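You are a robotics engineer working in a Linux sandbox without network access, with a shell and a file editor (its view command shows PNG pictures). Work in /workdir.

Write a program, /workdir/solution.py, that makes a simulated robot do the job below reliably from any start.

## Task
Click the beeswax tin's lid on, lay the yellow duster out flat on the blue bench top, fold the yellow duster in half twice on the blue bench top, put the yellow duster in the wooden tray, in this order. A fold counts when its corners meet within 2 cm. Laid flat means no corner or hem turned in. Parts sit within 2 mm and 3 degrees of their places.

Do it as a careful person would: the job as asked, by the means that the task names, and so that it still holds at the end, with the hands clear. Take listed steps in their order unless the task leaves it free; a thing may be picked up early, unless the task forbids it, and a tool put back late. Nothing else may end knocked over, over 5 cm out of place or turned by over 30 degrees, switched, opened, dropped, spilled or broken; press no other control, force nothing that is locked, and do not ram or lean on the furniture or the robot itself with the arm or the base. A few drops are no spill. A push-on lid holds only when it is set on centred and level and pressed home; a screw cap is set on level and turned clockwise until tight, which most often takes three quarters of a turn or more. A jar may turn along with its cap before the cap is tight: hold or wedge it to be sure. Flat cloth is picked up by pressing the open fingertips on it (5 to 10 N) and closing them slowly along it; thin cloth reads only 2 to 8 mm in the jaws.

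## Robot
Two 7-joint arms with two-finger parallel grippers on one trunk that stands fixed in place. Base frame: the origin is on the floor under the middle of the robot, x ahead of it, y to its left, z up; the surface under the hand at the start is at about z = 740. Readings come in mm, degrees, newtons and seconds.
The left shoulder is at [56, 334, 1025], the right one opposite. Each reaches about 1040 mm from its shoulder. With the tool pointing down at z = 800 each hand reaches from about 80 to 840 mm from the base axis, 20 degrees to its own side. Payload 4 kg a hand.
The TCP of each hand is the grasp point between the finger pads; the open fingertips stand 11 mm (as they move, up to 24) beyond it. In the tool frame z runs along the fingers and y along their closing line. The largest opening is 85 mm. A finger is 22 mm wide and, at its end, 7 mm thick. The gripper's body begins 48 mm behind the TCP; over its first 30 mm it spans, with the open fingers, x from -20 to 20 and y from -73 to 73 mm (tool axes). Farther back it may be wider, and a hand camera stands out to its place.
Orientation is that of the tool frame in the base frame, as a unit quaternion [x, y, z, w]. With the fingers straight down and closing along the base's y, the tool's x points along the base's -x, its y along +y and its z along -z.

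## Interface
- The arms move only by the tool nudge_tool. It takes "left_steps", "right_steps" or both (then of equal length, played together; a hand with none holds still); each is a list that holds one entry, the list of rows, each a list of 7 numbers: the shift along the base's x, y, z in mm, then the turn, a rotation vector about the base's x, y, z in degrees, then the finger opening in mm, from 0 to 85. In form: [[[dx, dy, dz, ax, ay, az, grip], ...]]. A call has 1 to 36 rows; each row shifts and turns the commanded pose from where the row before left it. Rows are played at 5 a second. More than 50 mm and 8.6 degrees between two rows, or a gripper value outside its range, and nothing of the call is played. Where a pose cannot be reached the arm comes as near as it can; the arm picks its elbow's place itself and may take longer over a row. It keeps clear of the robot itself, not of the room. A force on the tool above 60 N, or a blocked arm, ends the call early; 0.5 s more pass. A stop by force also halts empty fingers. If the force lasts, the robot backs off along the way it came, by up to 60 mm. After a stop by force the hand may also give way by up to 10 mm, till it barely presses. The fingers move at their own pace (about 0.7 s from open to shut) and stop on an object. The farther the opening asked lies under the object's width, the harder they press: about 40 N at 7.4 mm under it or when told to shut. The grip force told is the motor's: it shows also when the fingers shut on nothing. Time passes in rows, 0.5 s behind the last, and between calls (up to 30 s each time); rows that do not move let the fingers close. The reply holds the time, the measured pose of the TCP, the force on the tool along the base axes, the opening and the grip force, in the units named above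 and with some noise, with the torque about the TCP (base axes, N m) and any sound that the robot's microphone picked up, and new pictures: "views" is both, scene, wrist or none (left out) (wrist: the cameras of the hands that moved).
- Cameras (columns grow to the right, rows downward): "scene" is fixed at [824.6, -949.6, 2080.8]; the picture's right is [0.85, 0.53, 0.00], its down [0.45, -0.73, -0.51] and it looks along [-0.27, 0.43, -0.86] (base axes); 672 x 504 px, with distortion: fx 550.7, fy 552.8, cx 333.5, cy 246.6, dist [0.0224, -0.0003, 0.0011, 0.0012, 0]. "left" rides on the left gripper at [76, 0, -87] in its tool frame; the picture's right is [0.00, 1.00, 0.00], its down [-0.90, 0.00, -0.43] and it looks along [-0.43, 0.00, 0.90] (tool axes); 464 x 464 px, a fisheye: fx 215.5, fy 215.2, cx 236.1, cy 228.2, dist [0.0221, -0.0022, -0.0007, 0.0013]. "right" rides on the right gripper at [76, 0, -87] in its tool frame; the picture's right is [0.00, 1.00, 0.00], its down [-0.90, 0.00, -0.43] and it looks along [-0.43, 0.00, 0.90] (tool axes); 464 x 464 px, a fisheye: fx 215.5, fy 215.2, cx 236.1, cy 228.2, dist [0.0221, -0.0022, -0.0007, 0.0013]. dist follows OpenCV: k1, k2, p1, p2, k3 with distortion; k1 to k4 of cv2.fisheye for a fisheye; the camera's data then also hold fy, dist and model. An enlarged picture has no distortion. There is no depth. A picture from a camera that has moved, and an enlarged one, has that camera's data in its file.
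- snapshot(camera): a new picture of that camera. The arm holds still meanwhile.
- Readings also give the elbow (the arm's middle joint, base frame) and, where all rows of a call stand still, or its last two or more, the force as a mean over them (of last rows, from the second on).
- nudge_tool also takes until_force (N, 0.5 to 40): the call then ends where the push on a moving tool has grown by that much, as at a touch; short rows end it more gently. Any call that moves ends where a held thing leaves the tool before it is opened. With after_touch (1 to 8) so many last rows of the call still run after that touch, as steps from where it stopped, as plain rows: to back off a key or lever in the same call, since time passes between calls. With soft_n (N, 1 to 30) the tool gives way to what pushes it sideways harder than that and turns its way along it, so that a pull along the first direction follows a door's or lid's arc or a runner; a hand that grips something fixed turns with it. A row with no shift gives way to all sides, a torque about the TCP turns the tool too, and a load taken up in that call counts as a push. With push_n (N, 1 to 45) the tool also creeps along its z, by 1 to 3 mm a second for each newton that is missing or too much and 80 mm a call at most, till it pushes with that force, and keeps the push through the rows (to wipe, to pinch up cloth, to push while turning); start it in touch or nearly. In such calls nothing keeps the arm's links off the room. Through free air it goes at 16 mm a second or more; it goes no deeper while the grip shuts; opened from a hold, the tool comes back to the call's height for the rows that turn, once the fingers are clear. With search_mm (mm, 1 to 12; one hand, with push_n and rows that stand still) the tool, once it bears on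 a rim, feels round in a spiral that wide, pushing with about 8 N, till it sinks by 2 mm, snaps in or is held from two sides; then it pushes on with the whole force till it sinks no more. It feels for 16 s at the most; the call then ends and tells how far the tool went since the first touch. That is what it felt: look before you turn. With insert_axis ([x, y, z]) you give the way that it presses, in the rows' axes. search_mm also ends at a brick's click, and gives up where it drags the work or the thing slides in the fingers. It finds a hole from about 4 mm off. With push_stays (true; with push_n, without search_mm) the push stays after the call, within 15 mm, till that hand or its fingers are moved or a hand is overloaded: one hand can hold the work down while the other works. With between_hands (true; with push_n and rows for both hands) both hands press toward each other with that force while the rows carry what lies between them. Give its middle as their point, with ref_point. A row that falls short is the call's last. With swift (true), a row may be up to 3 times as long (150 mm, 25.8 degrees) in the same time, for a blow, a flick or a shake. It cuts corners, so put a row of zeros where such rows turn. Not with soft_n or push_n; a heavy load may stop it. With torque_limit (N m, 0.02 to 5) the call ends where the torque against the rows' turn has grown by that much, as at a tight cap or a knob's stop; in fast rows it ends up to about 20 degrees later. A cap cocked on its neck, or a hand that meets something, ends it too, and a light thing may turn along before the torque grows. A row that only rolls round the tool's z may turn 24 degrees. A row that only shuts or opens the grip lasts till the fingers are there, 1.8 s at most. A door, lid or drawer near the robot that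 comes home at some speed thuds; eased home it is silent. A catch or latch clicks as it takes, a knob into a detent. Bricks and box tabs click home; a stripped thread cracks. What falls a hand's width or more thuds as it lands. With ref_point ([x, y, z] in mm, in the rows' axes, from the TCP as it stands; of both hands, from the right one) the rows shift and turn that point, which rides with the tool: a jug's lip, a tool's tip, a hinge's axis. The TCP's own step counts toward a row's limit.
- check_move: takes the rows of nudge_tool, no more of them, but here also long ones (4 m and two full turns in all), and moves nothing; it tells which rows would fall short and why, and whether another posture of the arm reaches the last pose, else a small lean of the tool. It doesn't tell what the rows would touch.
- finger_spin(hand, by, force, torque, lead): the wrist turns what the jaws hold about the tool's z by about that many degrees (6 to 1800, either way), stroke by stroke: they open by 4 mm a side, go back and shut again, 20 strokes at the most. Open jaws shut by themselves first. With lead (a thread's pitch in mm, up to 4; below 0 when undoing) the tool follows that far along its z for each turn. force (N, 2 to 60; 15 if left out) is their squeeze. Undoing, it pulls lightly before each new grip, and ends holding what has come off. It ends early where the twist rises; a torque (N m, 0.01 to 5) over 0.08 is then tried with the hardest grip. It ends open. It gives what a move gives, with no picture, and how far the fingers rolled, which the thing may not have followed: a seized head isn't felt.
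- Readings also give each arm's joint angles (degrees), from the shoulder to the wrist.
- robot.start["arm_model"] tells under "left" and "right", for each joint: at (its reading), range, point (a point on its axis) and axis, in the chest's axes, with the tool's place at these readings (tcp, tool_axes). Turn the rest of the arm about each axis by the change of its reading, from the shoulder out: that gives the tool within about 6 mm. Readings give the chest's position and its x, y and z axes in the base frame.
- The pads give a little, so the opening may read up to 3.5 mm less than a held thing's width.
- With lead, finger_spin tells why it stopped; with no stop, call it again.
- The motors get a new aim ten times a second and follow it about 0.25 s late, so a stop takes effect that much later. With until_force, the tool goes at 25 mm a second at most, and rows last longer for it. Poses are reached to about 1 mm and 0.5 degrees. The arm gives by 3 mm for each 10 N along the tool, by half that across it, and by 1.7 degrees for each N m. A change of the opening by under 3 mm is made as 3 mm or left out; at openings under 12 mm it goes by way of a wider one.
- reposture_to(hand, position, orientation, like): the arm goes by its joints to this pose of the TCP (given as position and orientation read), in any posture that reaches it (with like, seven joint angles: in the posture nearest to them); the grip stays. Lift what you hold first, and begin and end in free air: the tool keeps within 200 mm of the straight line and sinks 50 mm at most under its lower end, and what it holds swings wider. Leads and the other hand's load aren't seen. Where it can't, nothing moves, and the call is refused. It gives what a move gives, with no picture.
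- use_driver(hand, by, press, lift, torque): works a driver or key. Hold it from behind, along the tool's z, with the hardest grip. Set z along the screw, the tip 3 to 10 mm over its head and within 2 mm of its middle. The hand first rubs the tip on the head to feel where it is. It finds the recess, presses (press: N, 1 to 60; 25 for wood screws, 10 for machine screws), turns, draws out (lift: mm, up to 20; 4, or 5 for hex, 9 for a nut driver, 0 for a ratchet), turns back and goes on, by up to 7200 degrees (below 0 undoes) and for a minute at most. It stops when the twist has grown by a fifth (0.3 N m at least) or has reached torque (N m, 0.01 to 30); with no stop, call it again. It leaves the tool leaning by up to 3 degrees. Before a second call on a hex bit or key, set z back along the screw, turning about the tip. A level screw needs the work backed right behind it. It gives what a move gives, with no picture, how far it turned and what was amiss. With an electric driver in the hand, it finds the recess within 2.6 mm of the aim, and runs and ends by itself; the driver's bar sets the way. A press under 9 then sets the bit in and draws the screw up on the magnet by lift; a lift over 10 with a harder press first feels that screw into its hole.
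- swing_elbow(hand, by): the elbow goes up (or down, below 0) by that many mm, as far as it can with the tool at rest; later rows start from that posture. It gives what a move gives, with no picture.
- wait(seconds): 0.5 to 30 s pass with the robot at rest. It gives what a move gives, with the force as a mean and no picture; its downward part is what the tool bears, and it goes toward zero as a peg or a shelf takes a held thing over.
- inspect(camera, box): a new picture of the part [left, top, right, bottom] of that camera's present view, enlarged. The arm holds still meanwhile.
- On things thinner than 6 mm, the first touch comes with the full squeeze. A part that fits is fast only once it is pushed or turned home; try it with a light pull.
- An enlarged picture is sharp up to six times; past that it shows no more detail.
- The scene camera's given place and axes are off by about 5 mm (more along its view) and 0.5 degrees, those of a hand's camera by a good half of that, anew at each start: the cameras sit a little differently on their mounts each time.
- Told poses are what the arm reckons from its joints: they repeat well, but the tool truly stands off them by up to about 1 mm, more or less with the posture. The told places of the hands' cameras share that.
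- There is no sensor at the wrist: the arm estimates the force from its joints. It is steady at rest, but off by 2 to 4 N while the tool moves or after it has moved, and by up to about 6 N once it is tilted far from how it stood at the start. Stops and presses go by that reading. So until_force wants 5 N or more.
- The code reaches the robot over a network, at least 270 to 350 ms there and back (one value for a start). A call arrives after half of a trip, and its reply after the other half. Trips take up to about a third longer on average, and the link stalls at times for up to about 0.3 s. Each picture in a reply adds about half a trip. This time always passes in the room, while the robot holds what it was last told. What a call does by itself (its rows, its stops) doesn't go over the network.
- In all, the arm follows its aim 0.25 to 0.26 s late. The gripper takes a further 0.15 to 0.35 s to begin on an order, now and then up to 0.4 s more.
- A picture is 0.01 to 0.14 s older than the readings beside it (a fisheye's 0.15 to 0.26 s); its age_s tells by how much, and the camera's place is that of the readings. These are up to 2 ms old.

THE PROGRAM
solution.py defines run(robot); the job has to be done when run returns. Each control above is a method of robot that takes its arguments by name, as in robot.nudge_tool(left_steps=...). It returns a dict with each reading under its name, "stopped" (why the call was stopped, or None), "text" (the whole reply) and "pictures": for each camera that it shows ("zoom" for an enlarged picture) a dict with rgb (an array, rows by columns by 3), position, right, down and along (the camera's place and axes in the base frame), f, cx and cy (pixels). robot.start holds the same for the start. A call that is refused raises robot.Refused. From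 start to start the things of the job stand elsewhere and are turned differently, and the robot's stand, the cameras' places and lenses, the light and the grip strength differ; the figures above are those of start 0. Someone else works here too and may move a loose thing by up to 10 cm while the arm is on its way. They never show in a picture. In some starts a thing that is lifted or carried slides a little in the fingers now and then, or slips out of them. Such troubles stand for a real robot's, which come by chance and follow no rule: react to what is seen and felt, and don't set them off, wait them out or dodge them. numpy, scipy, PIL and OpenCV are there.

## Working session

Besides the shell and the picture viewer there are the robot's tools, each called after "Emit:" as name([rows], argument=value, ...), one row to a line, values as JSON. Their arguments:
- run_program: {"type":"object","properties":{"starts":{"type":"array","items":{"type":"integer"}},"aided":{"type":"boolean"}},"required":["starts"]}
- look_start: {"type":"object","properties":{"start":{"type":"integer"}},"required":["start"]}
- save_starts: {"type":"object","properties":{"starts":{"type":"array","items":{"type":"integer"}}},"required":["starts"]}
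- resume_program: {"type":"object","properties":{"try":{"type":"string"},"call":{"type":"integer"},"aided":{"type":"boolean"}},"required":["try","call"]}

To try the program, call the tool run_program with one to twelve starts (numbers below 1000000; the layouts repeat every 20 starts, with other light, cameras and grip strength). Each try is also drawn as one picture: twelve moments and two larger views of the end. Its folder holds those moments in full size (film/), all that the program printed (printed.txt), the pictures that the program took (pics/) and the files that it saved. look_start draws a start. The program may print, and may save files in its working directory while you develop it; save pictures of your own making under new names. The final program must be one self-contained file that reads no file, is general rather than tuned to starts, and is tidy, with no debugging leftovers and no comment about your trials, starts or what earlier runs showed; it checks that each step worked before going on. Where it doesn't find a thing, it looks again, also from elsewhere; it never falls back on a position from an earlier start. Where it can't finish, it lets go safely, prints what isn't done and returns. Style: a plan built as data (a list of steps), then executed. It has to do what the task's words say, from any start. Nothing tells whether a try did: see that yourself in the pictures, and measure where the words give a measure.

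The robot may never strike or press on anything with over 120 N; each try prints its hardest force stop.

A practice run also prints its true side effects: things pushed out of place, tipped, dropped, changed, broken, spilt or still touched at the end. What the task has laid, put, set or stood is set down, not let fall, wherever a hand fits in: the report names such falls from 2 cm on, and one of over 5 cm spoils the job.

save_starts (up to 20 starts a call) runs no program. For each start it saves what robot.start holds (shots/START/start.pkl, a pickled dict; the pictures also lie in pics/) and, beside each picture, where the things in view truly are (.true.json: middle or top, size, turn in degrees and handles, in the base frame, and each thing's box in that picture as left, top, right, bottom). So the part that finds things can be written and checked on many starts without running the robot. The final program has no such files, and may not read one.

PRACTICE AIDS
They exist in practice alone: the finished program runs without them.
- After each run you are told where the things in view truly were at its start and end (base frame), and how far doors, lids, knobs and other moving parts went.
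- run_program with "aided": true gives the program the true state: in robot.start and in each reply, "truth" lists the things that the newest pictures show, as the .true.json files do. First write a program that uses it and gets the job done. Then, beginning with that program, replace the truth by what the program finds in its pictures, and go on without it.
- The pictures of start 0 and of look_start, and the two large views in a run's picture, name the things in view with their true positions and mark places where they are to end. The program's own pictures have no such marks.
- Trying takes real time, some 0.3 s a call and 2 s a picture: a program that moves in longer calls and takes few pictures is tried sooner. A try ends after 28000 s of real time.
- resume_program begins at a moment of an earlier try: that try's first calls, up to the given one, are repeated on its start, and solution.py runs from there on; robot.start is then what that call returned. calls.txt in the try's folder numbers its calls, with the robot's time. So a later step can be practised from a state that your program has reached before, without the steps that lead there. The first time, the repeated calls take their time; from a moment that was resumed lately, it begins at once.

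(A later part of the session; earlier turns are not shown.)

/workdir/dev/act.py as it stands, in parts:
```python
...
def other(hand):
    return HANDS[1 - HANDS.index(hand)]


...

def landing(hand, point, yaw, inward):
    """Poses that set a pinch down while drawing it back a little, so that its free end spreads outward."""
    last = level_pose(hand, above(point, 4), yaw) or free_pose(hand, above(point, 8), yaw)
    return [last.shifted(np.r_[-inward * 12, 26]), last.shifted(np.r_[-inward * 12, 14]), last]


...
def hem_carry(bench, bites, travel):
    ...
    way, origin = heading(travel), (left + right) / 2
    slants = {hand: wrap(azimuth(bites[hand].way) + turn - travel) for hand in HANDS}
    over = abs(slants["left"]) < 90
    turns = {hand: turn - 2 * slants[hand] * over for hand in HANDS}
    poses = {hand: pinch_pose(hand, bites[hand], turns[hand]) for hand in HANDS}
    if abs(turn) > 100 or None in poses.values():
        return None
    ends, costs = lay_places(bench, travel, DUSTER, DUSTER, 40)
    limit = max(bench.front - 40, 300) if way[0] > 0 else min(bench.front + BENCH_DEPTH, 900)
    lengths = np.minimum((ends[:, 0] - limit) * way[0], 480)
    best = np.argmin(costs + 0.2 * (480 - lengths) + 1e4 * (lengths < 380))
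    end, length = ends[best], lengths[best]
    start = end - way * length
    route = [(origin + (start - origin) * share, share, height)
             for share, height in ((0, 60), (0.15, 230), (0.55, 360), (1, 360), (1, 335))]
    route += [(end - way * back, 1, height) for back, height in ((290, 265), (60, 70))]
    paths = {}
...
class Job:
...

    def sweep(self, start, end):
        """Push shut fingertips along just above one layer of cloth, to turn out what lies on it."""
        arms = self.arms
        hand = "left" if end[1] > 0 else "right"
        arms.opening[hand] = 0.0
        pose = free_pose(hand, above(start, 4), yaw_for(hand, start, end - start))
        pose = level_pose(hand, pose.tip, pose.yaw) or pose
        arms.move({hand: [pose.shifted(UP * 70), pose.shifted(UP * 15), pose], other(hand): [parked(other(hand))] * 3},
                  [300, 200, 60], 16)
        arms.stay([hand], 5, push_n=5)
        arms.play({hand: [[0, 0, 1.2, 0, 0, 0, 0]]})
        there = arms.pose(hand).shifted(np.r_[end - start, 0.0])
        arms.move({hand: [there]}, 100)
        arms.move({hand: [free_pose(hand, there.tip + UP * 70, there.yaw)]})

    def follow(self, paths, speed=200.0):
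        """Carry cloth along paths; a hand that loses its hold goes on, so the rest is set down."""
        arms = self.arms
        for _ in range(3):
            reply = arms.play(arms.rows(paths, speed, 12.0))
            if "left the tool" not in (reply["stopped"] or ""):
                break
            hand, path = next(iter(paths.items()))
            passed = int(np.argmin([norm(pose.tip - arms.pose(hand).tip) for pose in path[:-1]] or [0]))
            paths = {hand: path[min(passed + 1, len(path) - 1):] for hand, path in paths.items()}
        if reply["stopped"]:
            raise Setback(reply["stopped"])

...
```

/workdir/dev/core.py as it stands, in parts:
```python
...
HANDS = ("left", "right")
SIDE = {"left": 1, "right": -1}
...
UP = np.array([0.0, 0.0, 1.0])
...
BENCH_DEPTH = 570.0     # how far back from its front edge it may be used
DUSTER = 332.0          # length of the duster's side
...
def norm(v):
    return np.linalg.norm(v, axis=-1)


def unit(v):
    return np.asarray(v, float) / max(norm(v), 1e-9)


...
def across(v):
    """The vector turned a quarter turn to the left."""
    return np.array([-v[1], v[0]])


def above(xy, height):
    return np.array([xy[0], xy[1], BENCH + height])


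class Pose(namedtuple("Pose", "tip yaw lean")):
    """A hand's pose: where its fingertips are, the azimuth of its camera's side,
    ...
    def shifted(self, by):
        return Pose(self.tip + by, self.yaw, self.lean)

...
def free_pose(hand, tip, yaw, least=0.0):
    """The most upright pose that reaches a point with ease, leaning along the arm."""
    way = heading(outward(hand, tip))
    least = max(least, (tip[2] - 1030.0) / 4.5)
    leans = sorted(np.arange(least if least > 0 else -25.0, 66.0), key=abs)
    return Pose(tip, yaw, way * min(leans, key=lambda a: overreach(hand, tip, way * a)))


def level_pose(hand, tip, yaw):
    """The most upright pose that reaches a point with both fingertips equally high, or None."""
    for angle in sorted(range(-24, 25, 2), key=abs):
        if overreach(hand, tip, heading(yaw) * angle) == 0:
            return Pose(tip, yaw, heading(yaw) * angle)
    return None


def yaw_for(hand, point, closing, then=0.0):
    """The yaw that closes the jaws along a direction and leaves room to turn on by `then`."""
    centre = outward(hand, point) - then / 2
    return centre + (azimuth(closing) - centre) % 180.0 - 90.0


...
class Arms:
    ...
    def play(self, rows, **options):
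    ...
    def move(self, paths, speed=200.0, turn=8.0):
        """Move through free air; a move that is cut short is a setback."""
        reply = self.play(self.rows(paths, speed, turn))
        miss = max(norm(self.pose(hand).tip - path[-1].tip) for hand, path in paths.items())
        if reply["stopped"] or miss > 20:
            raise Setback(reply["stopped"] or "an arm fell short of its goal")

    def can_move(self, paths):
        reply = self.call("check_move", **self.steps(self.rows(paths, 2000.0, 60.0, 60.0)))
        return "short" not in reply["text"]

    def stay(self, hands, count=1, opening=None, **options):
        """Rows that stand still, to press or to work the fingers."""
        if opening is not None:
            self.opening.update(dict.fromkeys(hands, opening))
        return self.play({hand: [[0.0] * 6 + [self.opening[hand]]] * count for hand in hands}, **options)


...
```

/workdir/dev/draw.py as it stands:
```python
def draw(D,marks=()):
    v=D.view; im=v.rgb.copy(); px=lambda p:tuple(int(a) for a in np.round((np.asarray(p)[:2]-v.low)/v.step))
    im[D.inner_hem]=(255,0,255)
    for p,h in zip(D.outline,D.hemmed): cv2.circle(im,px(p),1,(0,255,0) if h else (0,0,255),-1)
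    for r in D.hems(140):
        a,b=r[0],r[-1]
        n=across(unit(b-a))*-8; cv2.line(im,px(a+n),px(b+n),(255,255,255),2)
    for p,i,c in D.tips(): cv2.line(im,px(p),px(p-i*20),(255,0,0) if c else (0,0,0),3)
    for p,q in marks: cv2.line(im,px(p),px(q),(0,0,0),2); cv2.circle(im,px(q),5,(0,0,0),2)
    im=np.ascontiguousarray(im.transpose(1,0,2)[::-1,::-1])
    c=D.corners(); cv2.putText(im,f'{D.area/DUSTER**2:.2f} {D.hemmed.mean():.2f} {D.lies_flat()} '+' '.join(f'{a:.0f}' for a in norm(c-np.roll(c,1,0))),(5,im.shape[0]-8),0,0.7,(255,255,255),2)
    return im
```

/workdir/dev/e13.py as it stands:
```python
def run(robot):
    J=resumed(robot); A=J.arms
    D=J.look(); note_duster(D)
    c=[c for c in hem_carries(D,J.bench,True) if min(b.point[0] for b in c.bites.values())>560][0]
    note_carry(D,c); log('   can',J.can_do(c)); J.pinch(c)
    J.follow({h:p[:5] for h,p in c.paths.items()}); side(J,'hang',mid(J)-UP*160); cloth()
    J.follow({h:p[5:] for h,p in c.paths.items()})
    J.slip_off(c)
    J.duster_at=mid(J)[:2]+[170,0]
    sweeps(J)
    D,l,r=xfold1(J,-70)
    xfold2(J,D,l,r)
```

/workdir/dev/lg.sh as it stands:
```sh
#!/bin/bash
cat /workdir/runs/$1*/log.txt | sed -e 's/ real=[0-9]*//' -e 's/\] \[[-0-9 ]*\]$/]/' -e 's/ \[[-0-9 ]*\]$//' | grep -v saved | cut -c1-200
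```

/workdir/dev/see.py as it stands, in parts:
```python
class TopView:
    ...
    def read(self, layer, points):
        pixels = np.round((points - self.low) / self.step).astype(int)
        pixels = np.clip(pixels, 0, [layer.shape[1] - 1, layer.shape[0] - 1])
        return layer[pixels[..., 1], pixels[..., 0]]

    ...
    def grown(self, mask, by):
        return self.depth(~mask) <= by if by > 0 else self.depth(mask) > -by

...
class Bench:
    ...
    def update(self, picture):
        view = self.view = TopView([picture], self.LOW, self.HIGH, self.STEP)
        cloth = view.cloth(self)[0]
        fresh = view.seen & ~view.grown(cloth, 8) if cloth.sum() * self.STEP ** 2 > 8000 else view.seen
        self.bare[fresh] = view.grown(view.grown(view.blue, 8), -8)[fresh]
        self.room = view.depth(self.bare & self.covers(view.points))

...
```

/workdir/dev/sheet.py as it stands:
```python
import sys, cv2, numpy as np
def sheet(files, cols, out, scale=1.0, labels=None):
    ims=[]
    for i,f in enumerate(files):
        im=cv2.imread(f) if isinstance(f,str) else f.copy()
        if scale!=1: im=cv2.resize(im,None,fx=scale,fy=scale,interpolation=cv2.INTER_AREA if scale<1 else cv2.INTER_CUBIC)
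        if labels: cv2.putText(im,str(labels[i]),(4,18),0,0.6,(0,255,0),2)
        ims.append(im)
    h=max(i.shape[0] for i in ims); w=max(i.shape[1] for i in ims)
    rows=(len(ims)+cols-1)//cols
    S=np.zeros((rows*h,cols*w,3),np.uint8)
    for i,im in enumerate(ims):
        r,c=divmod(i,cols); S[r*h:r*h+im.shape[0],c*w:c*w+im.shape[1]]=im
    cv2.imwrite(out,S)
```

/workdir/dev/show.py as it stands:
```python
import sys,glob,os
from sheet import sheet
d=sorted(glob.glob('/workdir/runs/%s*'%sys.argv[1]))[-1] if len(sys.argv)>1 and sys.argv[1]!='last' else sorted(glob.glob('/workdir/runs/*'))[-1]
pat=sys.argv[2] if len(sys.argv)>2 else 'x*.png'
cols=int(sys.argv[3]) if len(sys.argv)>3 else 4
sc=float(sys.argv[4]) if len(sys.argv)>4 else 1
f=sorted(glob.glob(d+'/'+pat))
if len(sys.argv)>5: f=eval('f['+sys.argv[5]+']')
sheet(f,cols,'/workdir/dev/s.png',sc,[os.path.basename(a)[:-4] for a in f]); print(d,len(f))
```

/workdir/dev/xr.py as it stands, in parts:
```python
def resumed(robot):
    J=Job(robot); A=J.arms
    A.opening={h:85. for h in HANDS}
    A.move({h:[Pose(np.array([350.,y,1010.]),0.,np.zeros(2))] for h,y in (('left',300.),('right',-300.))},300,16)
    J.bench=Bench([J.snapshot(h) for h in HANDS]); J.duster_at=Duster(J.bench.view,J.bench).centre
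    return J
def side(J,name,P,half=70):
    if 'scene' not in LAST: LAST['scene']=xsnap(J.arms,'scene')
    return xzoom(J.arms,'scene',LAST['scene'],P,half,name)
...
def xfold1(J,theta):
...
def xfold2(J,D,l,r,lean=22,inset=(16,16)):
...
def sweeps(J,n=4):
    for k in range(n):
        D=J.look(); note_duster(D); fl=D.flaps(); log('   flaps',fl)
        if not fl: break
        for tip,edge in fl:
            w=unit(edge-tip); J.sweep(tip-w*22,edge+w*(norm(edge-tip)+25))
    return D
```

```bash
cd /workdir/dev; ./lg.sh 017 | grep -vE '^\[(look|let_go|resumed)' | sed -e 's/ [lr]:\[[0-9.]*, -*4[78][0-9.]*, 105[0-9.]*\] F\[[^]]*\] g[0-9.\/]*//' | cut -c1-150; python3 show.py 017 'x*.png' 5 0.7
```

```text
   cloth [[682, -134, 741], [419, -138, 741], [351, 187, 741], [656, 163, 741]] 763.0 0.94
   SEEN area 0.96 hemmed 0.82 inner 0 flat False [336.3 287.2 316.9 316.8] [ 398.2 -145.9  685.1 -132.2  674.1  184.5  357.3  188. ]
   CARRY left bite [649.9 128. ] az -123 yaw -33 lean [ 0. -0.] -> [410.   93.1 744. ] yaw -146; right bite [652.  -86.1] az 126 yaw 36 lean [0. 0.] -
   check: every row is in reach
   can True
[pinch] t=145.2 #11 l:[661.8, 147.8, 765.8] F[0.6, -1.2, -0.3] g44.1/0.1 r:[665.6, -102.9, 765.4] F[-0.6, -1.3, -0.7] g44.4/0.0
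[pinch] t=147.0 #12 l:[663.1, 148.0, 763.2] F[-1.0, 0.7, 8.4] g45.3/2.5 r:[666.0, -102.3, 762.7] F[-2.3, -1.6, 9.1] g44.7/0.9
[pinch] t=149.1 #13 l:[652.7, 130.3, 766.0] F[3.1, 1.0, 7.6] g3.9/3.3 r:[654.6, -84.3, 765.2] F[0.5, -1.3, 7.9] g4.8/1.9
[pinch] t=151.2 #14 l:[652.1, 129.4, 766.4] F[2.3, -0.4, 2.6] g3.6/1.9 r:[652.8, -84.5, 765.1] F[-0.4, -0.3, 2.9] g2.4/20.7
[pinch] t=152.8 #15 l:[652.1, 129.4, 766.4] F[1.1, -2.2, 2.7] g3.6/1.1 r:[652.6, -84.6, 765.1] F[-0.4, -0.2, 1.8] g2.4/21.2
[pinch] t=154.2 #16 l:[651.9, 129.0, 766.3] F[0.9, -2.2, 3.7] g2.4/20.5 r:[652.6, -84.6, 765.1] F[-0.4, -0.1, 1.8] g2.4/21.0
[follow] t=159.0 #17 l:[873.1, 100.3, 1088.0] F[-0.4, -3.1, 0.1] g2.4/20.8 r:[874.6, -118.7, 1088.9] F[-0.8, 2.1, -1.5] g2.4/20.8
   cloth [[899, -105, 1062], [912, -142, 774], [950, 163, 798], [906, 70, 1058]] 1082.0 0.16
[follow] t=164.6 #20 l:[410.8, 88.8, 769.7] F[2.9, -5.6, 1.5] g2.7/21.0 r:[410.4, -111.6, 770.5] F[0.5, 4.8, 4.5] g2.4/20.9
[slip_off] t=167.6 #21 l:[411.2, 87.1, 770.5] F[0.9, -1.8, -1.7] g44.1/0.1 r:[410.2, -109.9, 771.9] F[-0.2, -0.2, -1.0] g44.4/0.0
[slip_off] t=169.8 #22 l:[424.4, 134.4, 857.0] F[0.3, -0.7, 0.4] g44.1/0.0 r:[420.8, -156.9, 857.9] F[-1.4, -0.6, -0.8] g44.4/0.0
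   cloth [[379, -155, 752], [710, -153, 744], [700, 181, 741], [427, 112, 742]] 764.0 0.96
   SEEN area 0.99 hemmed 0.96 inner 233 flat False [265.8 336.1 334.8 336.8] [ 379.8 -158.   715.9 -153.6  703.3  180.9  374.5  107.8]
   flaps [(array([426.5, 109.8]), array([410.5, 131.5])), (array([431.5, 111.8]), array([417.5, 136.5]))]
[sweep] t=180.0 #29 l:[439.2, 91.6, 766.2] F[1.8, -1.9, -0.1] g0.0/14.5
[sweep] t=181.8 #30 l:[439.9, 91.3, 765.3] F[0.6, -1.6, 5.9] g0.0/14.8
[sweep] t=182.9 #31 l:[439.9, 91.3, 765.3] F[1.4, -1.9, 2.5] g0.0/14.5
[sweep] t=185.0 #32 l:[379.9, 171.9, 765.0] F[-0.1, -1.6, 6.5] g0.0/14.7
[sweep] t=186.5 #33 l:[379.3, 174.0, 833.7] F[0.9, -0.6, 0.2] g0.0/14.5
[sweep] t=188.5 #34 l:[442.2, 92.3, 766.9] F[-0.7, -1.3, 1.2] g0.0/14.7
[sweep] t=190.4 #35 l:[442.6, 92.1, 765.2] F[-2.8, -0.1, 5.8] g0.0/14.6
[sweep] t=191.5 #36 l:[442.6, 92.1, 765.3] F[-1.9, -0.7, 2.5] g0.0/14.4
[sweep] t=193.5 #37 l:[391.4, 182.4, 765.4] F[1.8, -2.5, 4.3] g0.0/14.4
[sweep] t=194.8 #38 l:[391.3, 181.8, 833.6] F[0.6, -1.2, -0.8] g0.0/14.4
   cloth [[303, 45, 650], [558, -23, 744], [610, 286, 741], [358, 245, 742]] 777.0 0.71
   SEEN area 0.73 hemmed 0.81 inner 1530 flat False [249.2 238.7 316.2 291.7] [326.4  16.1 561.5 -24.8 613.5 287.  322.6 265.3]
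   flaps [(array([348.6, 244.1]), array([341.6, 269.2])), (array([357.6, 244.1]), array([349.6, 271.7])), (array([492.6, 257.1]), array([517.7, 269.2]
[sweep] t=206.0 #47 l:[353.9, 223.3, 766.8] F[-0.6, -1.7, -0.7] g0.0/16.0
[sweep] t=207.8 #48 l:[354.4, 223.0, 765.3] F[-2.6, -1.2, 4.6] g0.0/16.4
[sweep] t=208.9 #49 l:[354.3, 223.0, 765.3] F[-2.9, -0.9, 4.1] g0.0/16.2
[sweep] t=210.7 #50 l:[327.9, 318.3, 765.1] F[1.2, -2.7, 2.8] g0.0/16.1
[sweep] t=212.0 #51 l:[327.1, 319.3, 834.3] F[0.0, -1.2, 1.5] g0.0/15.8
[sweep] t=214.1 #52 l:[364.0, 221.9, 767.0] F[-1.6, -2.0, -0.2] g0.0/15.7
[sweep] t=215.9 #53 l:[364.3, 222.7, 765.1] F[-3.6, -1.0, 5.8] g0.0/16.3
[sweep] t=217.0 #54 l:[364.3, 222.8, 765.1] F[-2.7, -1.4, 2.7] g0.0/16.2
[sweep] t=219.0 #55 l:[335.8, 321.7, 765.2] F[1.0, -1.0, 4.3] g0.0/15.6
[sweep] t=220.4 #56 l:[333.9, 324.4, 834.4] F[1.7, -2.0, 0.6] g0.0/15.7
[sweep] t=223.2 #57 l:[473.6, 247.4, 766.5] F[-0.6, -1.8, -0.1] g0.0/16.2
[sweep] t=225.1 #58 l:[473.4, 248.2, 763.8] F[0.5, -1.2, 5.3] g0.0/16.0
[sweep] t=226.1 #59 l:[473.2, 248.3, 763.8] F[1.0, -1.2, 0.9] g0.0/16.5
[sweep] t=228.2 #60 l:[565.3, 292.1, 764.0] F[-2.4, -2.1, 3.1] g0.0/16.0
[sweep] t=229.5 #61 l:[565.7, 292.9, 833.9] F[-0.3, -3.5, -2.5] g0.0/15.9
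[sweep] t=231.3 #62 l:[517.4, 296.3, 791.9] F[-1.2, -1.0, 2.0] g0.0/16.0
     > stops so far: 1, the hardest at 60 N
     > stopped in row 6 (left hand): the force on the tool passed its limit at 60 N (the readings are from after the stop); the commanded pose is now 
/workdir/runs/017_start7 4
```

View /workdir/dev/s.png

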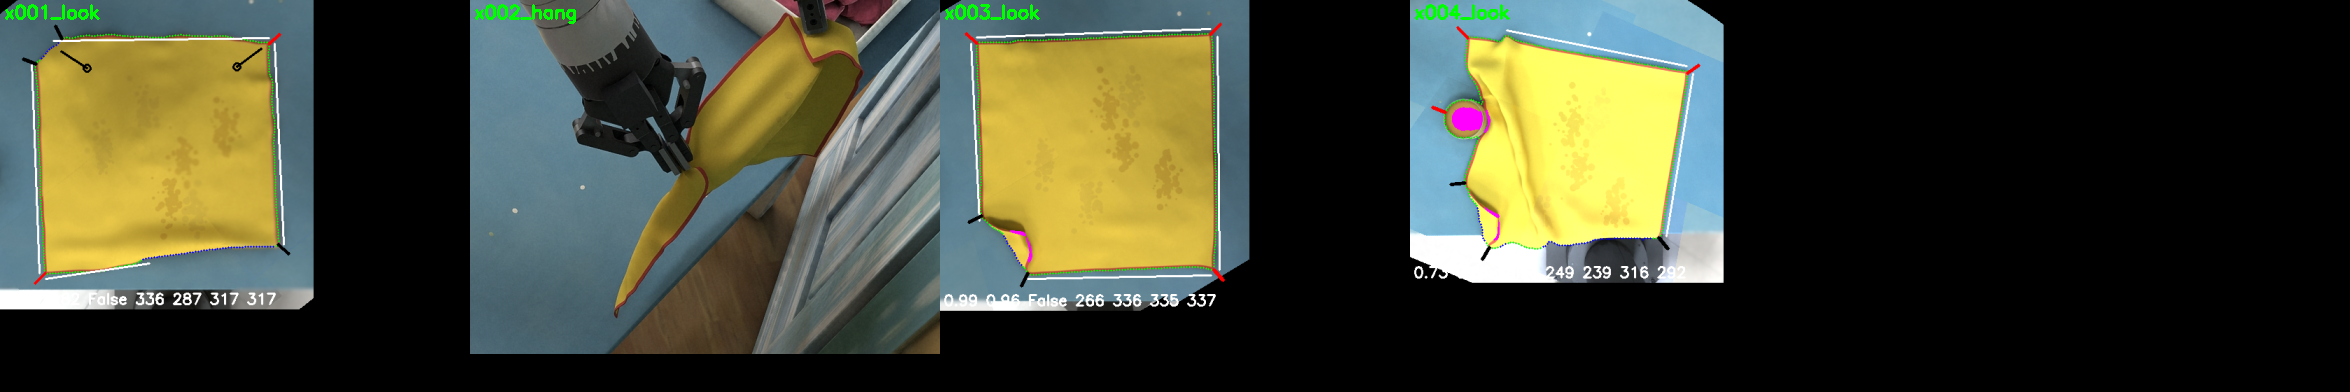

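```bash
cd /workdir/dev
python3 - <<'E'
s=open('act.py').read()
a=s.index('    def sweep'); b=s.index('    def follow')
s=s[:a]+'''    def sweep(self, duster, start, end):
        """While one hand holds the duster down, slide the other's shut fingers over it to turn a flap out."""
        arms, way = self.arms, unit(end - start)
        spots = [start - way * distance for distance in range(260, 190, -10)]
        spot = next((spot for spot in spots if duster.view.read(duster.view.grown(duster.mask, -14), spot)), None)
        for hand in sorted(HANDS, key=lambda hand: -SIDE[hand] * way[1]):
            pose = touch_pose(hand, start, way)
            pin = touch_pose(other(hand), spot, across(way))
            last = Pose(above(end, 4), pose.yaw, pose.lean)
            poses = {hand: pose, other(hand): pin}
            if arms.can_move({hand: [pose.shifted(UP * 70), pose, last], other(hand): [pin.shifted(UP * 70), pin, pin]}):
                break
        arms.opening.update(dict.fromkeys(HANDS, 0.0))
        arms.move({hand: [pose.shifted(UP * 70), pose.shifted(UP * 15), pose] for hand, pose in poses.items()}, [300, 200, 60], 16)
        arms.stay([other(hand)], 5, push_n=14, push_stays=True)
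        arms.stay([hand], 4, push_n=4)
        count = int(norm(end - start) / 14)
        arms.play({hand: [[*(end - start) / count, 0, 0, 0, 0, 0]] * count}, push_n=4)
        arms.move({hand: [free_pose(hand, arms.pose(hand).tip + UP * 70, arms.pose(hand).yaw)] for hand in HANDS})

'''+s[b:]
s=s.replace('''def landing(''','''def touch_pose(hand, point, closing):
    yaw = yaw_for(hand, point, closing)
    return level_pose(hand, above(point, 4), yaw) or free_pose(hand, above(point, 8), yaw)


def landing(''')
s=s.replace("min(bench.front + BENCH_DEPTH, 900)","min(bench.front + BENCH_DEPTH - 40, 880)")
open('act.py','w').write(s)
s=open('xr.py').read()
s=s.replace('''        for tip,edge in fl:
            w=unit(edge-tip); J.sweep(tip-w*22,edge+w*(norm(edge-tip)+25))''','''        for tip,edge in fl[:1]:
            w=unit(edge-tip); J.sweep(D,tip-w*25,edge+w*(norm(edge-tip)+35))''')
open('xr.py','w').write(s)
E
sed -i 's/    sweeps(J)/    sweeps(J,3)/' e13.py
./mk.sh core.py see.py act.py draw.py dbg.py xr.py e13.py
cat > lb.sh <<'E'
#!/bin/bash
/workdir/dev/lg.sh $1 | grep -vE '^\[(look|let_go|resumed|survey)' | sed -E -e 's/ [lr]:\[[0-9.]*, -?[0-9.]*, 10[56][0-9.]*\] F\[[^]]*\] g[0-9.\/]*//' -e 's/F\[[^,]*, [^,]*, /F/g' -e 's/([0-9]{3})\.[0-9],/\1,/g' -e 's/\] g/ g/g' | cut -c1-${2:-150}
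E
chmod +x lb.sh
```

```text
(no output)
```

Emit:
resume_program(try="runs/012_start7", call=58, aided=true)

```text
start 7: the program crashed; ended at 173 s after 26 calls; force stops 0; side effects: none; picture: runs/018_start7/film.png
truly, at the start (base frame, mm): beeswax tin middle [493.0, 283.0, 754.0], turned -9.0 degrees; beeswax lid middle [410.0, 443.0, 745.0], turned 58.0 degrees; yellow duster middle [425.0, -65.0, 759.0], its own corners [[462.0, -10.0, 741.0], [544.0, -85.0, 741.0], [397.0, -27.0, 789.0], [397.0, 20.0, 741.0]], 22% lying open; blue bench top top [628.0, -10.0, 740.0], turned -90.0 degrees; duster tray top [491.0, -460.0, 745.0], turned -91.0 degrees; pink t-shirt middle [798.0, 425.0, 776.0], its own corners (two of the hem, then the upper outer ends) [[728.0, 423.0, 746.0], [789.0, 424.0, 746.0], [828.0, 329.0, 745.0], [741.0, 506.0, 749.0]], the middle of its top edge [883.0, 427.0, 747.0], 19% lying open; wash basket middle [793.0, 420.0, 777.0], turned -90.0 degrees
truly, at the end (base frame, mm): beeswax tin middle [493.0, 283.0, 754.0], turned -9.0 degrees; beeswax lid middle [410.0, 443.0, 745.0], turned 58.0 degrees; yellow duster middle [538.0, 1.0, 742.0], its own corners [[374.0, -151.0, 753.0], [705.0, -156.0, 744.0], [710.0, 118.0, 746.0], [422.0, 111.0, 743.0]], 84% lying open; blue bench top top [628.0, -10.0, 740.0], turned -90.0 degrees; duster tray top [491.0, -460.0, 745.0], turned -91.0 degrees
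Traceback (most recent call last):
  File "solution.py", line 890, in run
    sweeps(J,3)
    ~~~~~~^^^^^
  File "solution.py", line 879, in sweeps
    w=unit(edge-tip); J.sweep(D,tip-w*25,edge+w*(norm(edge-tip)+35))
                      ~~~~~~~^^^^^^^^^^^^^^^^^^^^^^^^^^^^^^^^^^^^^^^
  File "solution.py", line 680, in sweep
    pin = touch_pose(other(hand), spot, across(way))
  File "solution.py", line 444, in touch_pose
    yaw = yaw_for(hand, point, closing)
  File "solution.py", line 110, in yaw_for
    centre = outward(hand, point) - then / 2
             ~~~~~~~^^^^^^^^^^^^^
  File "solution.py", line 82, in outward
    return azimuth(point[:2] - SHOULDER[hand][:2])
                   ~~~~~^^^^
TypeError: 'NoneType' object is not subscriptable
```

```bash
cd /workdir/dev; ./lb.sh 018 | tail -n +12; python3 show.py 018 'x*.png' 5 0.7
```

```text
[follow] t=161.4 #18 l:[410, 90.3, 768.5] F1.2 g2.7/13.3 r:[411, -111, 771.3] F5.9 g2.4/20.6
[slip_off] t=164.0 #19 l:[410, 92.3, 767.6] F-1.8 g44.1/0.0 r:[411, -111, 772.0] F-1.2 g44.1/0.1
[slip_off] t=166.2 #20 l:[417, 136, 857.4] F-0.3 g44.1/0.0 r:[410, -157, 858.3] F-2.9 g44.1/0.0
   cloth [[374, -151, 753], [705, -156, 744], [710, 118, 746], [422, 111, 743]] 765.0 0.84
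   SEEN area 0.88 hemmed 0.75 inner 1362 flat False [268.7 335.4 301.7 337.2] [ 375.1 -153.8  710.5 -156.5  709.9  145.3  374.1  114.9]
   flaps [(array([489. ,  77.3]), array([489. , 126.3])), (array([400. ,  99.3]), array([393. , 120.3]))]
/workdir/runs/018_start7 3
```

View /workdir/dev/s.png

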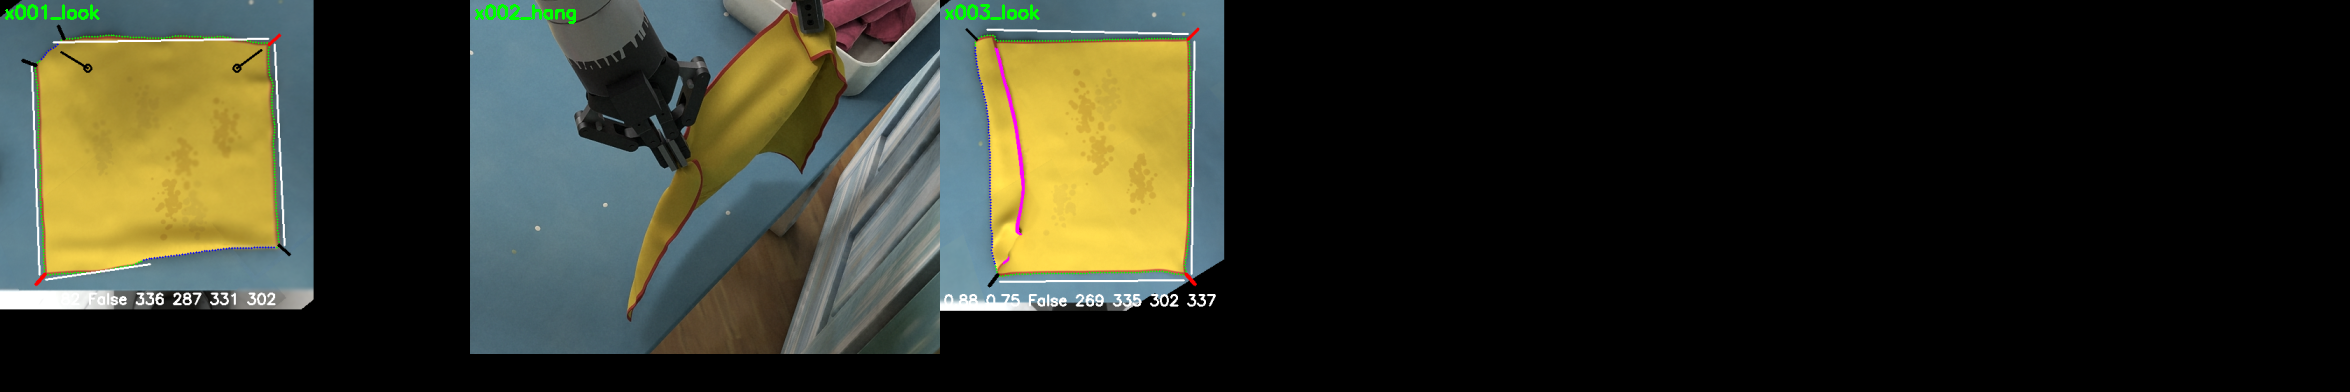

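```bash
cd /workdir/dev; sed -i 's/range(260, 190, -10)/range(230, 130, -10)/; s/pin = touch_pose(other(hand), spot, across(way))/pin = touch_pose(other(hand), spot, way)/' act.py; sed -i 's/sweeps(J,3)/sweeps(J,5)/' e13.py; ./mk.sh core.py see.py act.py draw.py dbg.py xr.py e13.py
```

```text
(no output)
```

Emit:
resume_program(try="runs/012_start7", call=58, aided=true)

```text
start 7: the program crashed; ended at 217 s after 54 calls; force stops 0; side effects: none; picture: runs/019_start7/film.png
truly, at the start (base frame, mm): beeswax tin middle [493.0, 283.0, 754.0], turned -9.0 degrees; beeswax lid middle [410.0, 443.0, 745.0], turned 58.0 degrees; yellow duster middle [425.0, -65.0, 759.0], its own corners [[462.0, -10.0, 741.0], [544.0, -85.0, 741.0], [397.0, -27.0, 789.0], [397.0, 20.0, 741.0]], 22% lying open; blue bench top top [628.0, -10.0, 740.0], turned -90.0 degrees; duster tray top [491.0, -460.0, 745.0], turned -91.0 degrees; pink t-shirt middle [798.0, 425.0, 776.0], its own corners (two of the hem, then the upper outer ends) [[728.0, 423.0, 746.0], [789.0, 424.0, 746.0], [828.0, 329.0, 745.0], [741.0, 506.0, 749.0]], the middle of its top edge [883.0, 427.0, 747.0], 19% lying open; wash basket middle [793.0, 420.0, 777.0], turned -90.0 degrees
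truly, at the end (base frame, mm): beeswax tin middle [493.0, 283.0, 754.0], turned -9.0 degrees; beeswax lid middle [410.0, 443.0, 745.0], turned 58.0 degrees; yellow duster middle [517.0, -254.0, 754.0], its own corners [[405.0, -246.0, 741.0], [571.0, -253.0, 741.0], [506.0, -78.0, 753.0], [506.0, -399.0, 744.0]], 29% lying open; blue bench top top [628.0, -10.0, 740.0], turned -90.0 degrees; duster tray top [481.0, -527.0, 745.0], turned -87.0 degrees; wooden tray middle [481.0, -527.0, 755.0], turned -87.0 degrees
Traceback (most recent call last):
  File "solution.py", line 890, in run
    sweeps(J,5)
    ~~~~~~^^^^^
  File "solution.py", line 879, in sweeps
    w=unit(edge-tip); J.sweep(D,tip-w*25,edge+w*(norm(edge-tip)+35))
                      ~~~~~~~^^^^^^^^^^^^^^^^^^^^^^^^^^^^^^^^^^^^^^^
  File "solution.py", line 680, in sweep
    pin = touch_pose(other(hand), spot, way)
  File "solution.py", line 444, in touch_pose
    yaw = yaw_for(hand, point, closing)
  File "solution.py", line 110, in yaw_for
    centre = outward(hand, point) - then / 2
             ~~~~~~~^^^^^^^^^^^^^
  File "solution.py", line 82, in outward
    return azimuth(point[:2] - SHOULDER[hand][:2])
                   ~~~~~^^^^
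TypeError: 'NoneType' object is not subscriptable
```

```bash
cd /workdir/dev; ./lb.sh 019 | tail -n +12; python3 show.py 019 'x*.png' 5 0.7
```

```text
[follow] t=158.8 #17 l:[845, 97.0, 1093.1] F2.3 g2.4/21.2 r:[846, -117, 1092.4] F-1.8 g2.4/21.1
   cloth [[869, -100, 1076], [885, -140, 782], [901, 177, 810], [886, 79, 1064]] 1091.0 0.15
[follow] t=164.9 #20 l:[411, 91.8, 768.4] F3.7 g2.4/21.0 r:[410, -111, 767.1] F2.3 g2.4/21.0
[slip_off] t=168.7 #21 l:[410, 91.5, 766.9] F-0.7 g43.5/0.1 r:[410, -112, 766.5] F-0.8 g44.1/0.0
[slip_off] t=170.8 #22 l:[413, 137, 855.8] F-0.3 g43.5/0.0 r:[411, -157, 856.8] F-2.3 g44.1/0.0
   cloth [[389, -156, 749], [714, -146, 745], [700, 186, 741], [430, 104, 744]] 761.0 0.96
   SEEN area 1.00 hemmed 0.95 inner 315 flat False [262.4 328.5 334.  342.5] [ 390.2 -158.1  718.5 -148.1  704.4  185.7  371.8  103.7]
   flaps [(array([432, 104.7]), array([411, 134.8]))]
   check: every row is in reach
[sweep] t=181.3 #30 l:[447, 83.6, 765.9] F1.8 g0.0/14.9 r:[578, -105, 767.1] F-0.1 g0.0/12.6
[sweep] t=183.2 #31 l:[447, 83.6, 766.4] F1.9 g0.0/15.1 r:[579, -104, 764.8] F13.7 g0.0/12.9
[sweep] t=184.9 #32 l:[447, 83.9, 765.2] F3.4 g0.0/15.0 r:[579, -104, 764.8] F13.6 g0.0/12.2
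[sweep] t=187.5 #33 l:[378, 186, 765.2] F2.1 g0.0/15.0 r:[575, -94.1, 764.8] F13.7 g0.0/12.6
[sweep] t=188.9 #34 l:[375, 189, 833.9] F-2.8 g0.0/14.9 r:[572, -96.5, 824.3] F-1.8 g0.0/12.6
   cloth [[433, -205, 741], [574, -250, 741], [487, -55, 741], [547, -328, 741]] 787.0 0.29
   SEEN area 0.30 hemmed 0.61 inner 693 flat False [269.6  91.8 261.6  66.4] [ 445.5 -323.2  535.3 -342.2  553.   -81.2  490.9  -57.5]
   flaps [(array([ 485, -337.2]), array([ 482, -347.9])), (array([ 556, -232.2]), array([ 607, -254.2]))]
   check: every row is in reach
[sweep] t=204.0 #44 l:[545, -121, 767.2] F-0.1 g0.0/17.4 r:[492, -312, 767.4] F0.1 g0.0/16.7
[sweep] t=205.8 #45 l:[546, -121, 766.2] F14.5 g0.0/17.1 r:[491, -312, 767.7] F-0.3 g0.0/16.1
[sweep] t=207.5 #46 l:[546, -121, 766.2] F14.6 g0.0/17.0 r:[492, -312, 765.3] F5.7 g0.0/16.7
[sweep] t=209.3 #47 l:[545, -125, 766.5] F14.7 g0.0/17.5 r:[472, -386, 765.5] F3.7 g0.0/16.1
[sweep] t=210.6 #48 l:[545, -121, 824.9] F-1.8 g0.0/16.4 r:[469, -391, 832.8] F-1.2 g0.0/16.5
   cloth [[405, -246, 741], [571, -253, 741], [506, -78, 753], [506, -399, 744]] 783.0 0.29
   SEEN area 0.30 hemmed 0.46 inner 1052 flat False [311.9  75.4 217.  193.3] [ 450.9 -387.2  510.2 -433.9  601.7 -237.2  492.2  -78. ]
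   flaps [(array([ 480, -337.2]), array([ 458, -333.2])), (array([ 534, -254.2]), array([ 489, -219. ]))]
/workdir/runs/019_start7 5
```

View /workdir/dev/s.png

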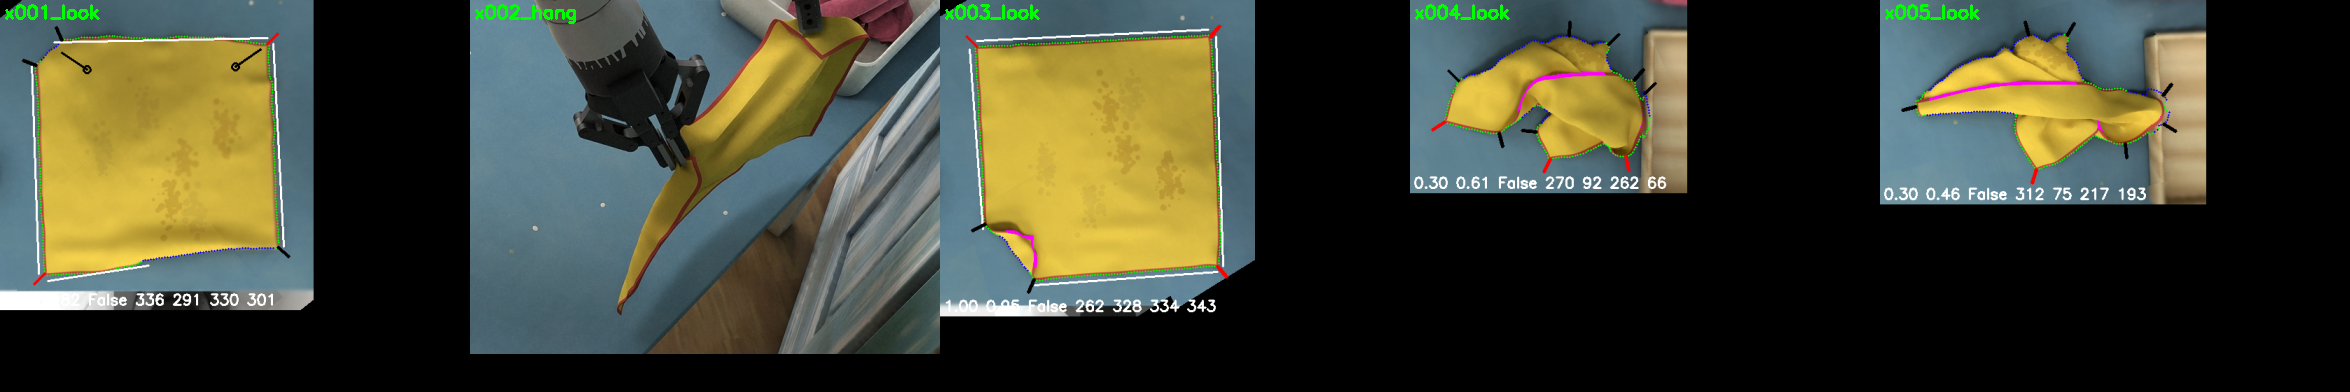

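```bash
cd /workdir/dev; ./lg.sh 019 | grep -E '#3[0-6] ' | cut -c1-170; ls ../runs/019_start7/film; python3 - <<'E'
import glob
from sheet import sheet
f=sorted(glob.glob('/workdir/runs/019_start7/film/*'))
sheet(f[8:12],4,'s.png',0.75,[a.split('/')[-1] for a in f[8:12]])
E
```

```text
[sweep] t=181.3 #30 l:[447.4, 83.6, 765.9] F[1.7, -0.3, 1.8] g0.0/14.9 r:[578.4, -105.0, 767.1] F[-2.2, -0.3, -0.1] g0.0/12.6
[sweep] t=183.2 #31 l:[447.3, 83.6, 766.4] F[1.8, -0.4, 1.9] g0.0/15.1 r:[579.5, -104.1, 764.8] F[-4.9, -2.0, 13.7] g0.0/12.9
[sweep] t=184.9 #32 l:[447.3, 83.9, 765.2] F[1.2, -0.5, 3.4] g0.0/15.0 r:[579.5, -104.1, 764.8] F[-4.9, -1.9, 13.6] g0.0/12.2
[sweep] t=187.5 #33 l:[378.8, 186.1, 765.2] F[9.3, -13.5, 2.1] g0.0/15.0 r:[575.3, -94.1, 764.8] F[-8.2, 7.9, 13.7] g0.0/12.6
[sweep] t=188.9 #34 l:[375.4, 189.5, 833.9] F[6.7, -9.8, -2.8] g0.0/14.9 r:[572.0, -96.5, 824.3] F[-7.8, 7.4, -1.8] g0.0/12.6
[look] t=192.1 #35 l:[491.9, 51.0, 1061.2] F[1.2, -1.2, 0.6] g85.2/0.0 r:[406.4, -487.0, 1053.9] F[-0.4, -0.5, -1.7] g0.0/12.3
00_128s.png
01_136s.png
02_145s.png
03_152s.png
04_159s.png
05_169s.png
06_169s.png
07_178s.png
08_188s.png
09_198s.png
10_209s.png
11_217s.png
```

View /workdir/dev/s.png

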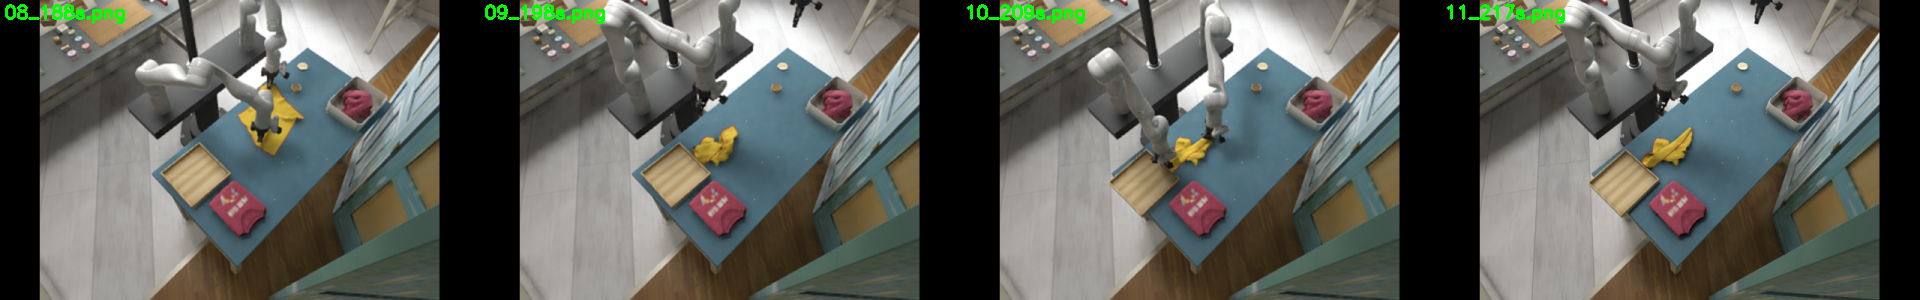

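```bash
cd /workdir/dev
python3 - <<'E'
s=open('act.py').read()
a=s.index('        arms.opening.update(dict.fromkeys(HANDS, 0.0))\n        arms.move({hand: [pose.shifted(UP * 70)'); b=s.index('    def follow')
s=s[:a]+'''        arms.opening.update(dict.fromkeys(HANDS, 20.0))
        arms.move({hand: [pose.shifted(UP * 70), pose.shifted(UP * 15), pose] for hand, pose in poses.items()}, [300, 200, 60], 16)
        arms.stay(HANDS, 5, push_n=6)
        level = arms.pose(hand).tip[2] + 1.6
        arms.stay([other(hand)], 2, push_n=7, push_stays=True)
        arms.play({hand: [[0, 0, 5, 0, 0, 0, 20]]})
        arms.move({hand: [Pose(np.r_[start, level], pose.yaw, pose.lean)]})
        arms.move({hand: [Pose(np.r_[end, level], pose.yaw, pose.lean)]}, 80)
        arms.move({hand: [free_pose(hand, arms.pose(hand).tip + UP * 70, arms.pose(hand).yaw)] for hand in HANDS})

'''+s[b:]
open('act.py','w').write(s)
E
grep -n -E ' 17[0-9]\.' ../runs/019_start7/calls.txt
cat > e14.py <<'E'
def run(robot):
    J=resumed(robot); A=J.arms
    D=sweeps(J,3)
    if D.area<0.9*DUSTER**2: return
    D,l,r=xfold1(J,-70)
    xfold2(J,D,l,r)
E
sed -i 's/        if not fl: break/        if not fl or D.area<0.8*DUSTER**2 or k==n-1: break/; s/(norm(edge-tip)+35)/(norm(edge-tip)+30)/' xr.py
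./mk.sh core.py see.py act.py draw.py dbg.py xr.py e14.py
```

```text
80:80 170.8 s nudge_tool
81:81 174.6 s nudge_tool
82:82 174.9 s snapshot
83:83 175.6 s inspect
84:84 176.1 s inspect
85:85 176.7 s inspect
86:86 177.2 s inspect
87:87 178.0 s check_move
```

Emit:
resume_program(try="runs/019_start7", call=82, aided=true)

```text
start 7: the program ran to its end; ended at 283 s after 61 calls; force stops 0; side effects: none; picture: runs/020_start7/film.png
truly, at the start (base frame, mm): beeswax tin middle [493.0, 283.0, 754.0], turned -9.0 degrees; beeswax lid middle [410.0, 443.0, 745.0], turned 58.0 degrees; yellow duster middle [425.0, -65.0, 759.0], its own corners [[462.0, -10.0, 741.0], [544.0, -85.0, 741.0], [397.0, -27.0, 789.0], [397.0, 20.0, 741.0]], 22% lying open; blue bench top top [628.0, -10.0, 740.0], turned -90.0 degrees; duster tray top [491.0, -460.0, 745.0], turned -91.0 degrees; pink t-shirt middle [798.0, 425.0, 776.0], its own corners (two of the hem, then the upper outer ends) [[728.0, 423.0, 746.0], [789.0, 424.0, 746.0], [828.0, 329.0, 745.0], [741.0, 506.0, 749.0]], the middle of its top edge [883.0, 427.0, 747.0], 19% lying open; wash basket middle [793.0, 420.0, 777.0], turned -90.0 degrees
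truly, at the end (base frame, mm): beeswax tin middle [493.0, 283.0, 754.0], turned -9.0 degrees; beeswax lid middle [410.0, 443.0, 745.0], turned 58.0 degrees; yellow duster middle [534.0, -20.0, 749.0], its own corners [[628.0, -68.0, 741.0], [597.0, -84.0, 741.0], [639.0, -74.0, 753.0], [629.0, -57.0, 746.0]], 26% lying open; blue bench top top [628.0, -10.0, 740.0], turned -90.0 degrees; duster tray top [491.0, -460.0, 745.0], turned -91.0 degrees; wooden tray middle [491.0, -460.0, 755.0], turned -91.0 degrees
```

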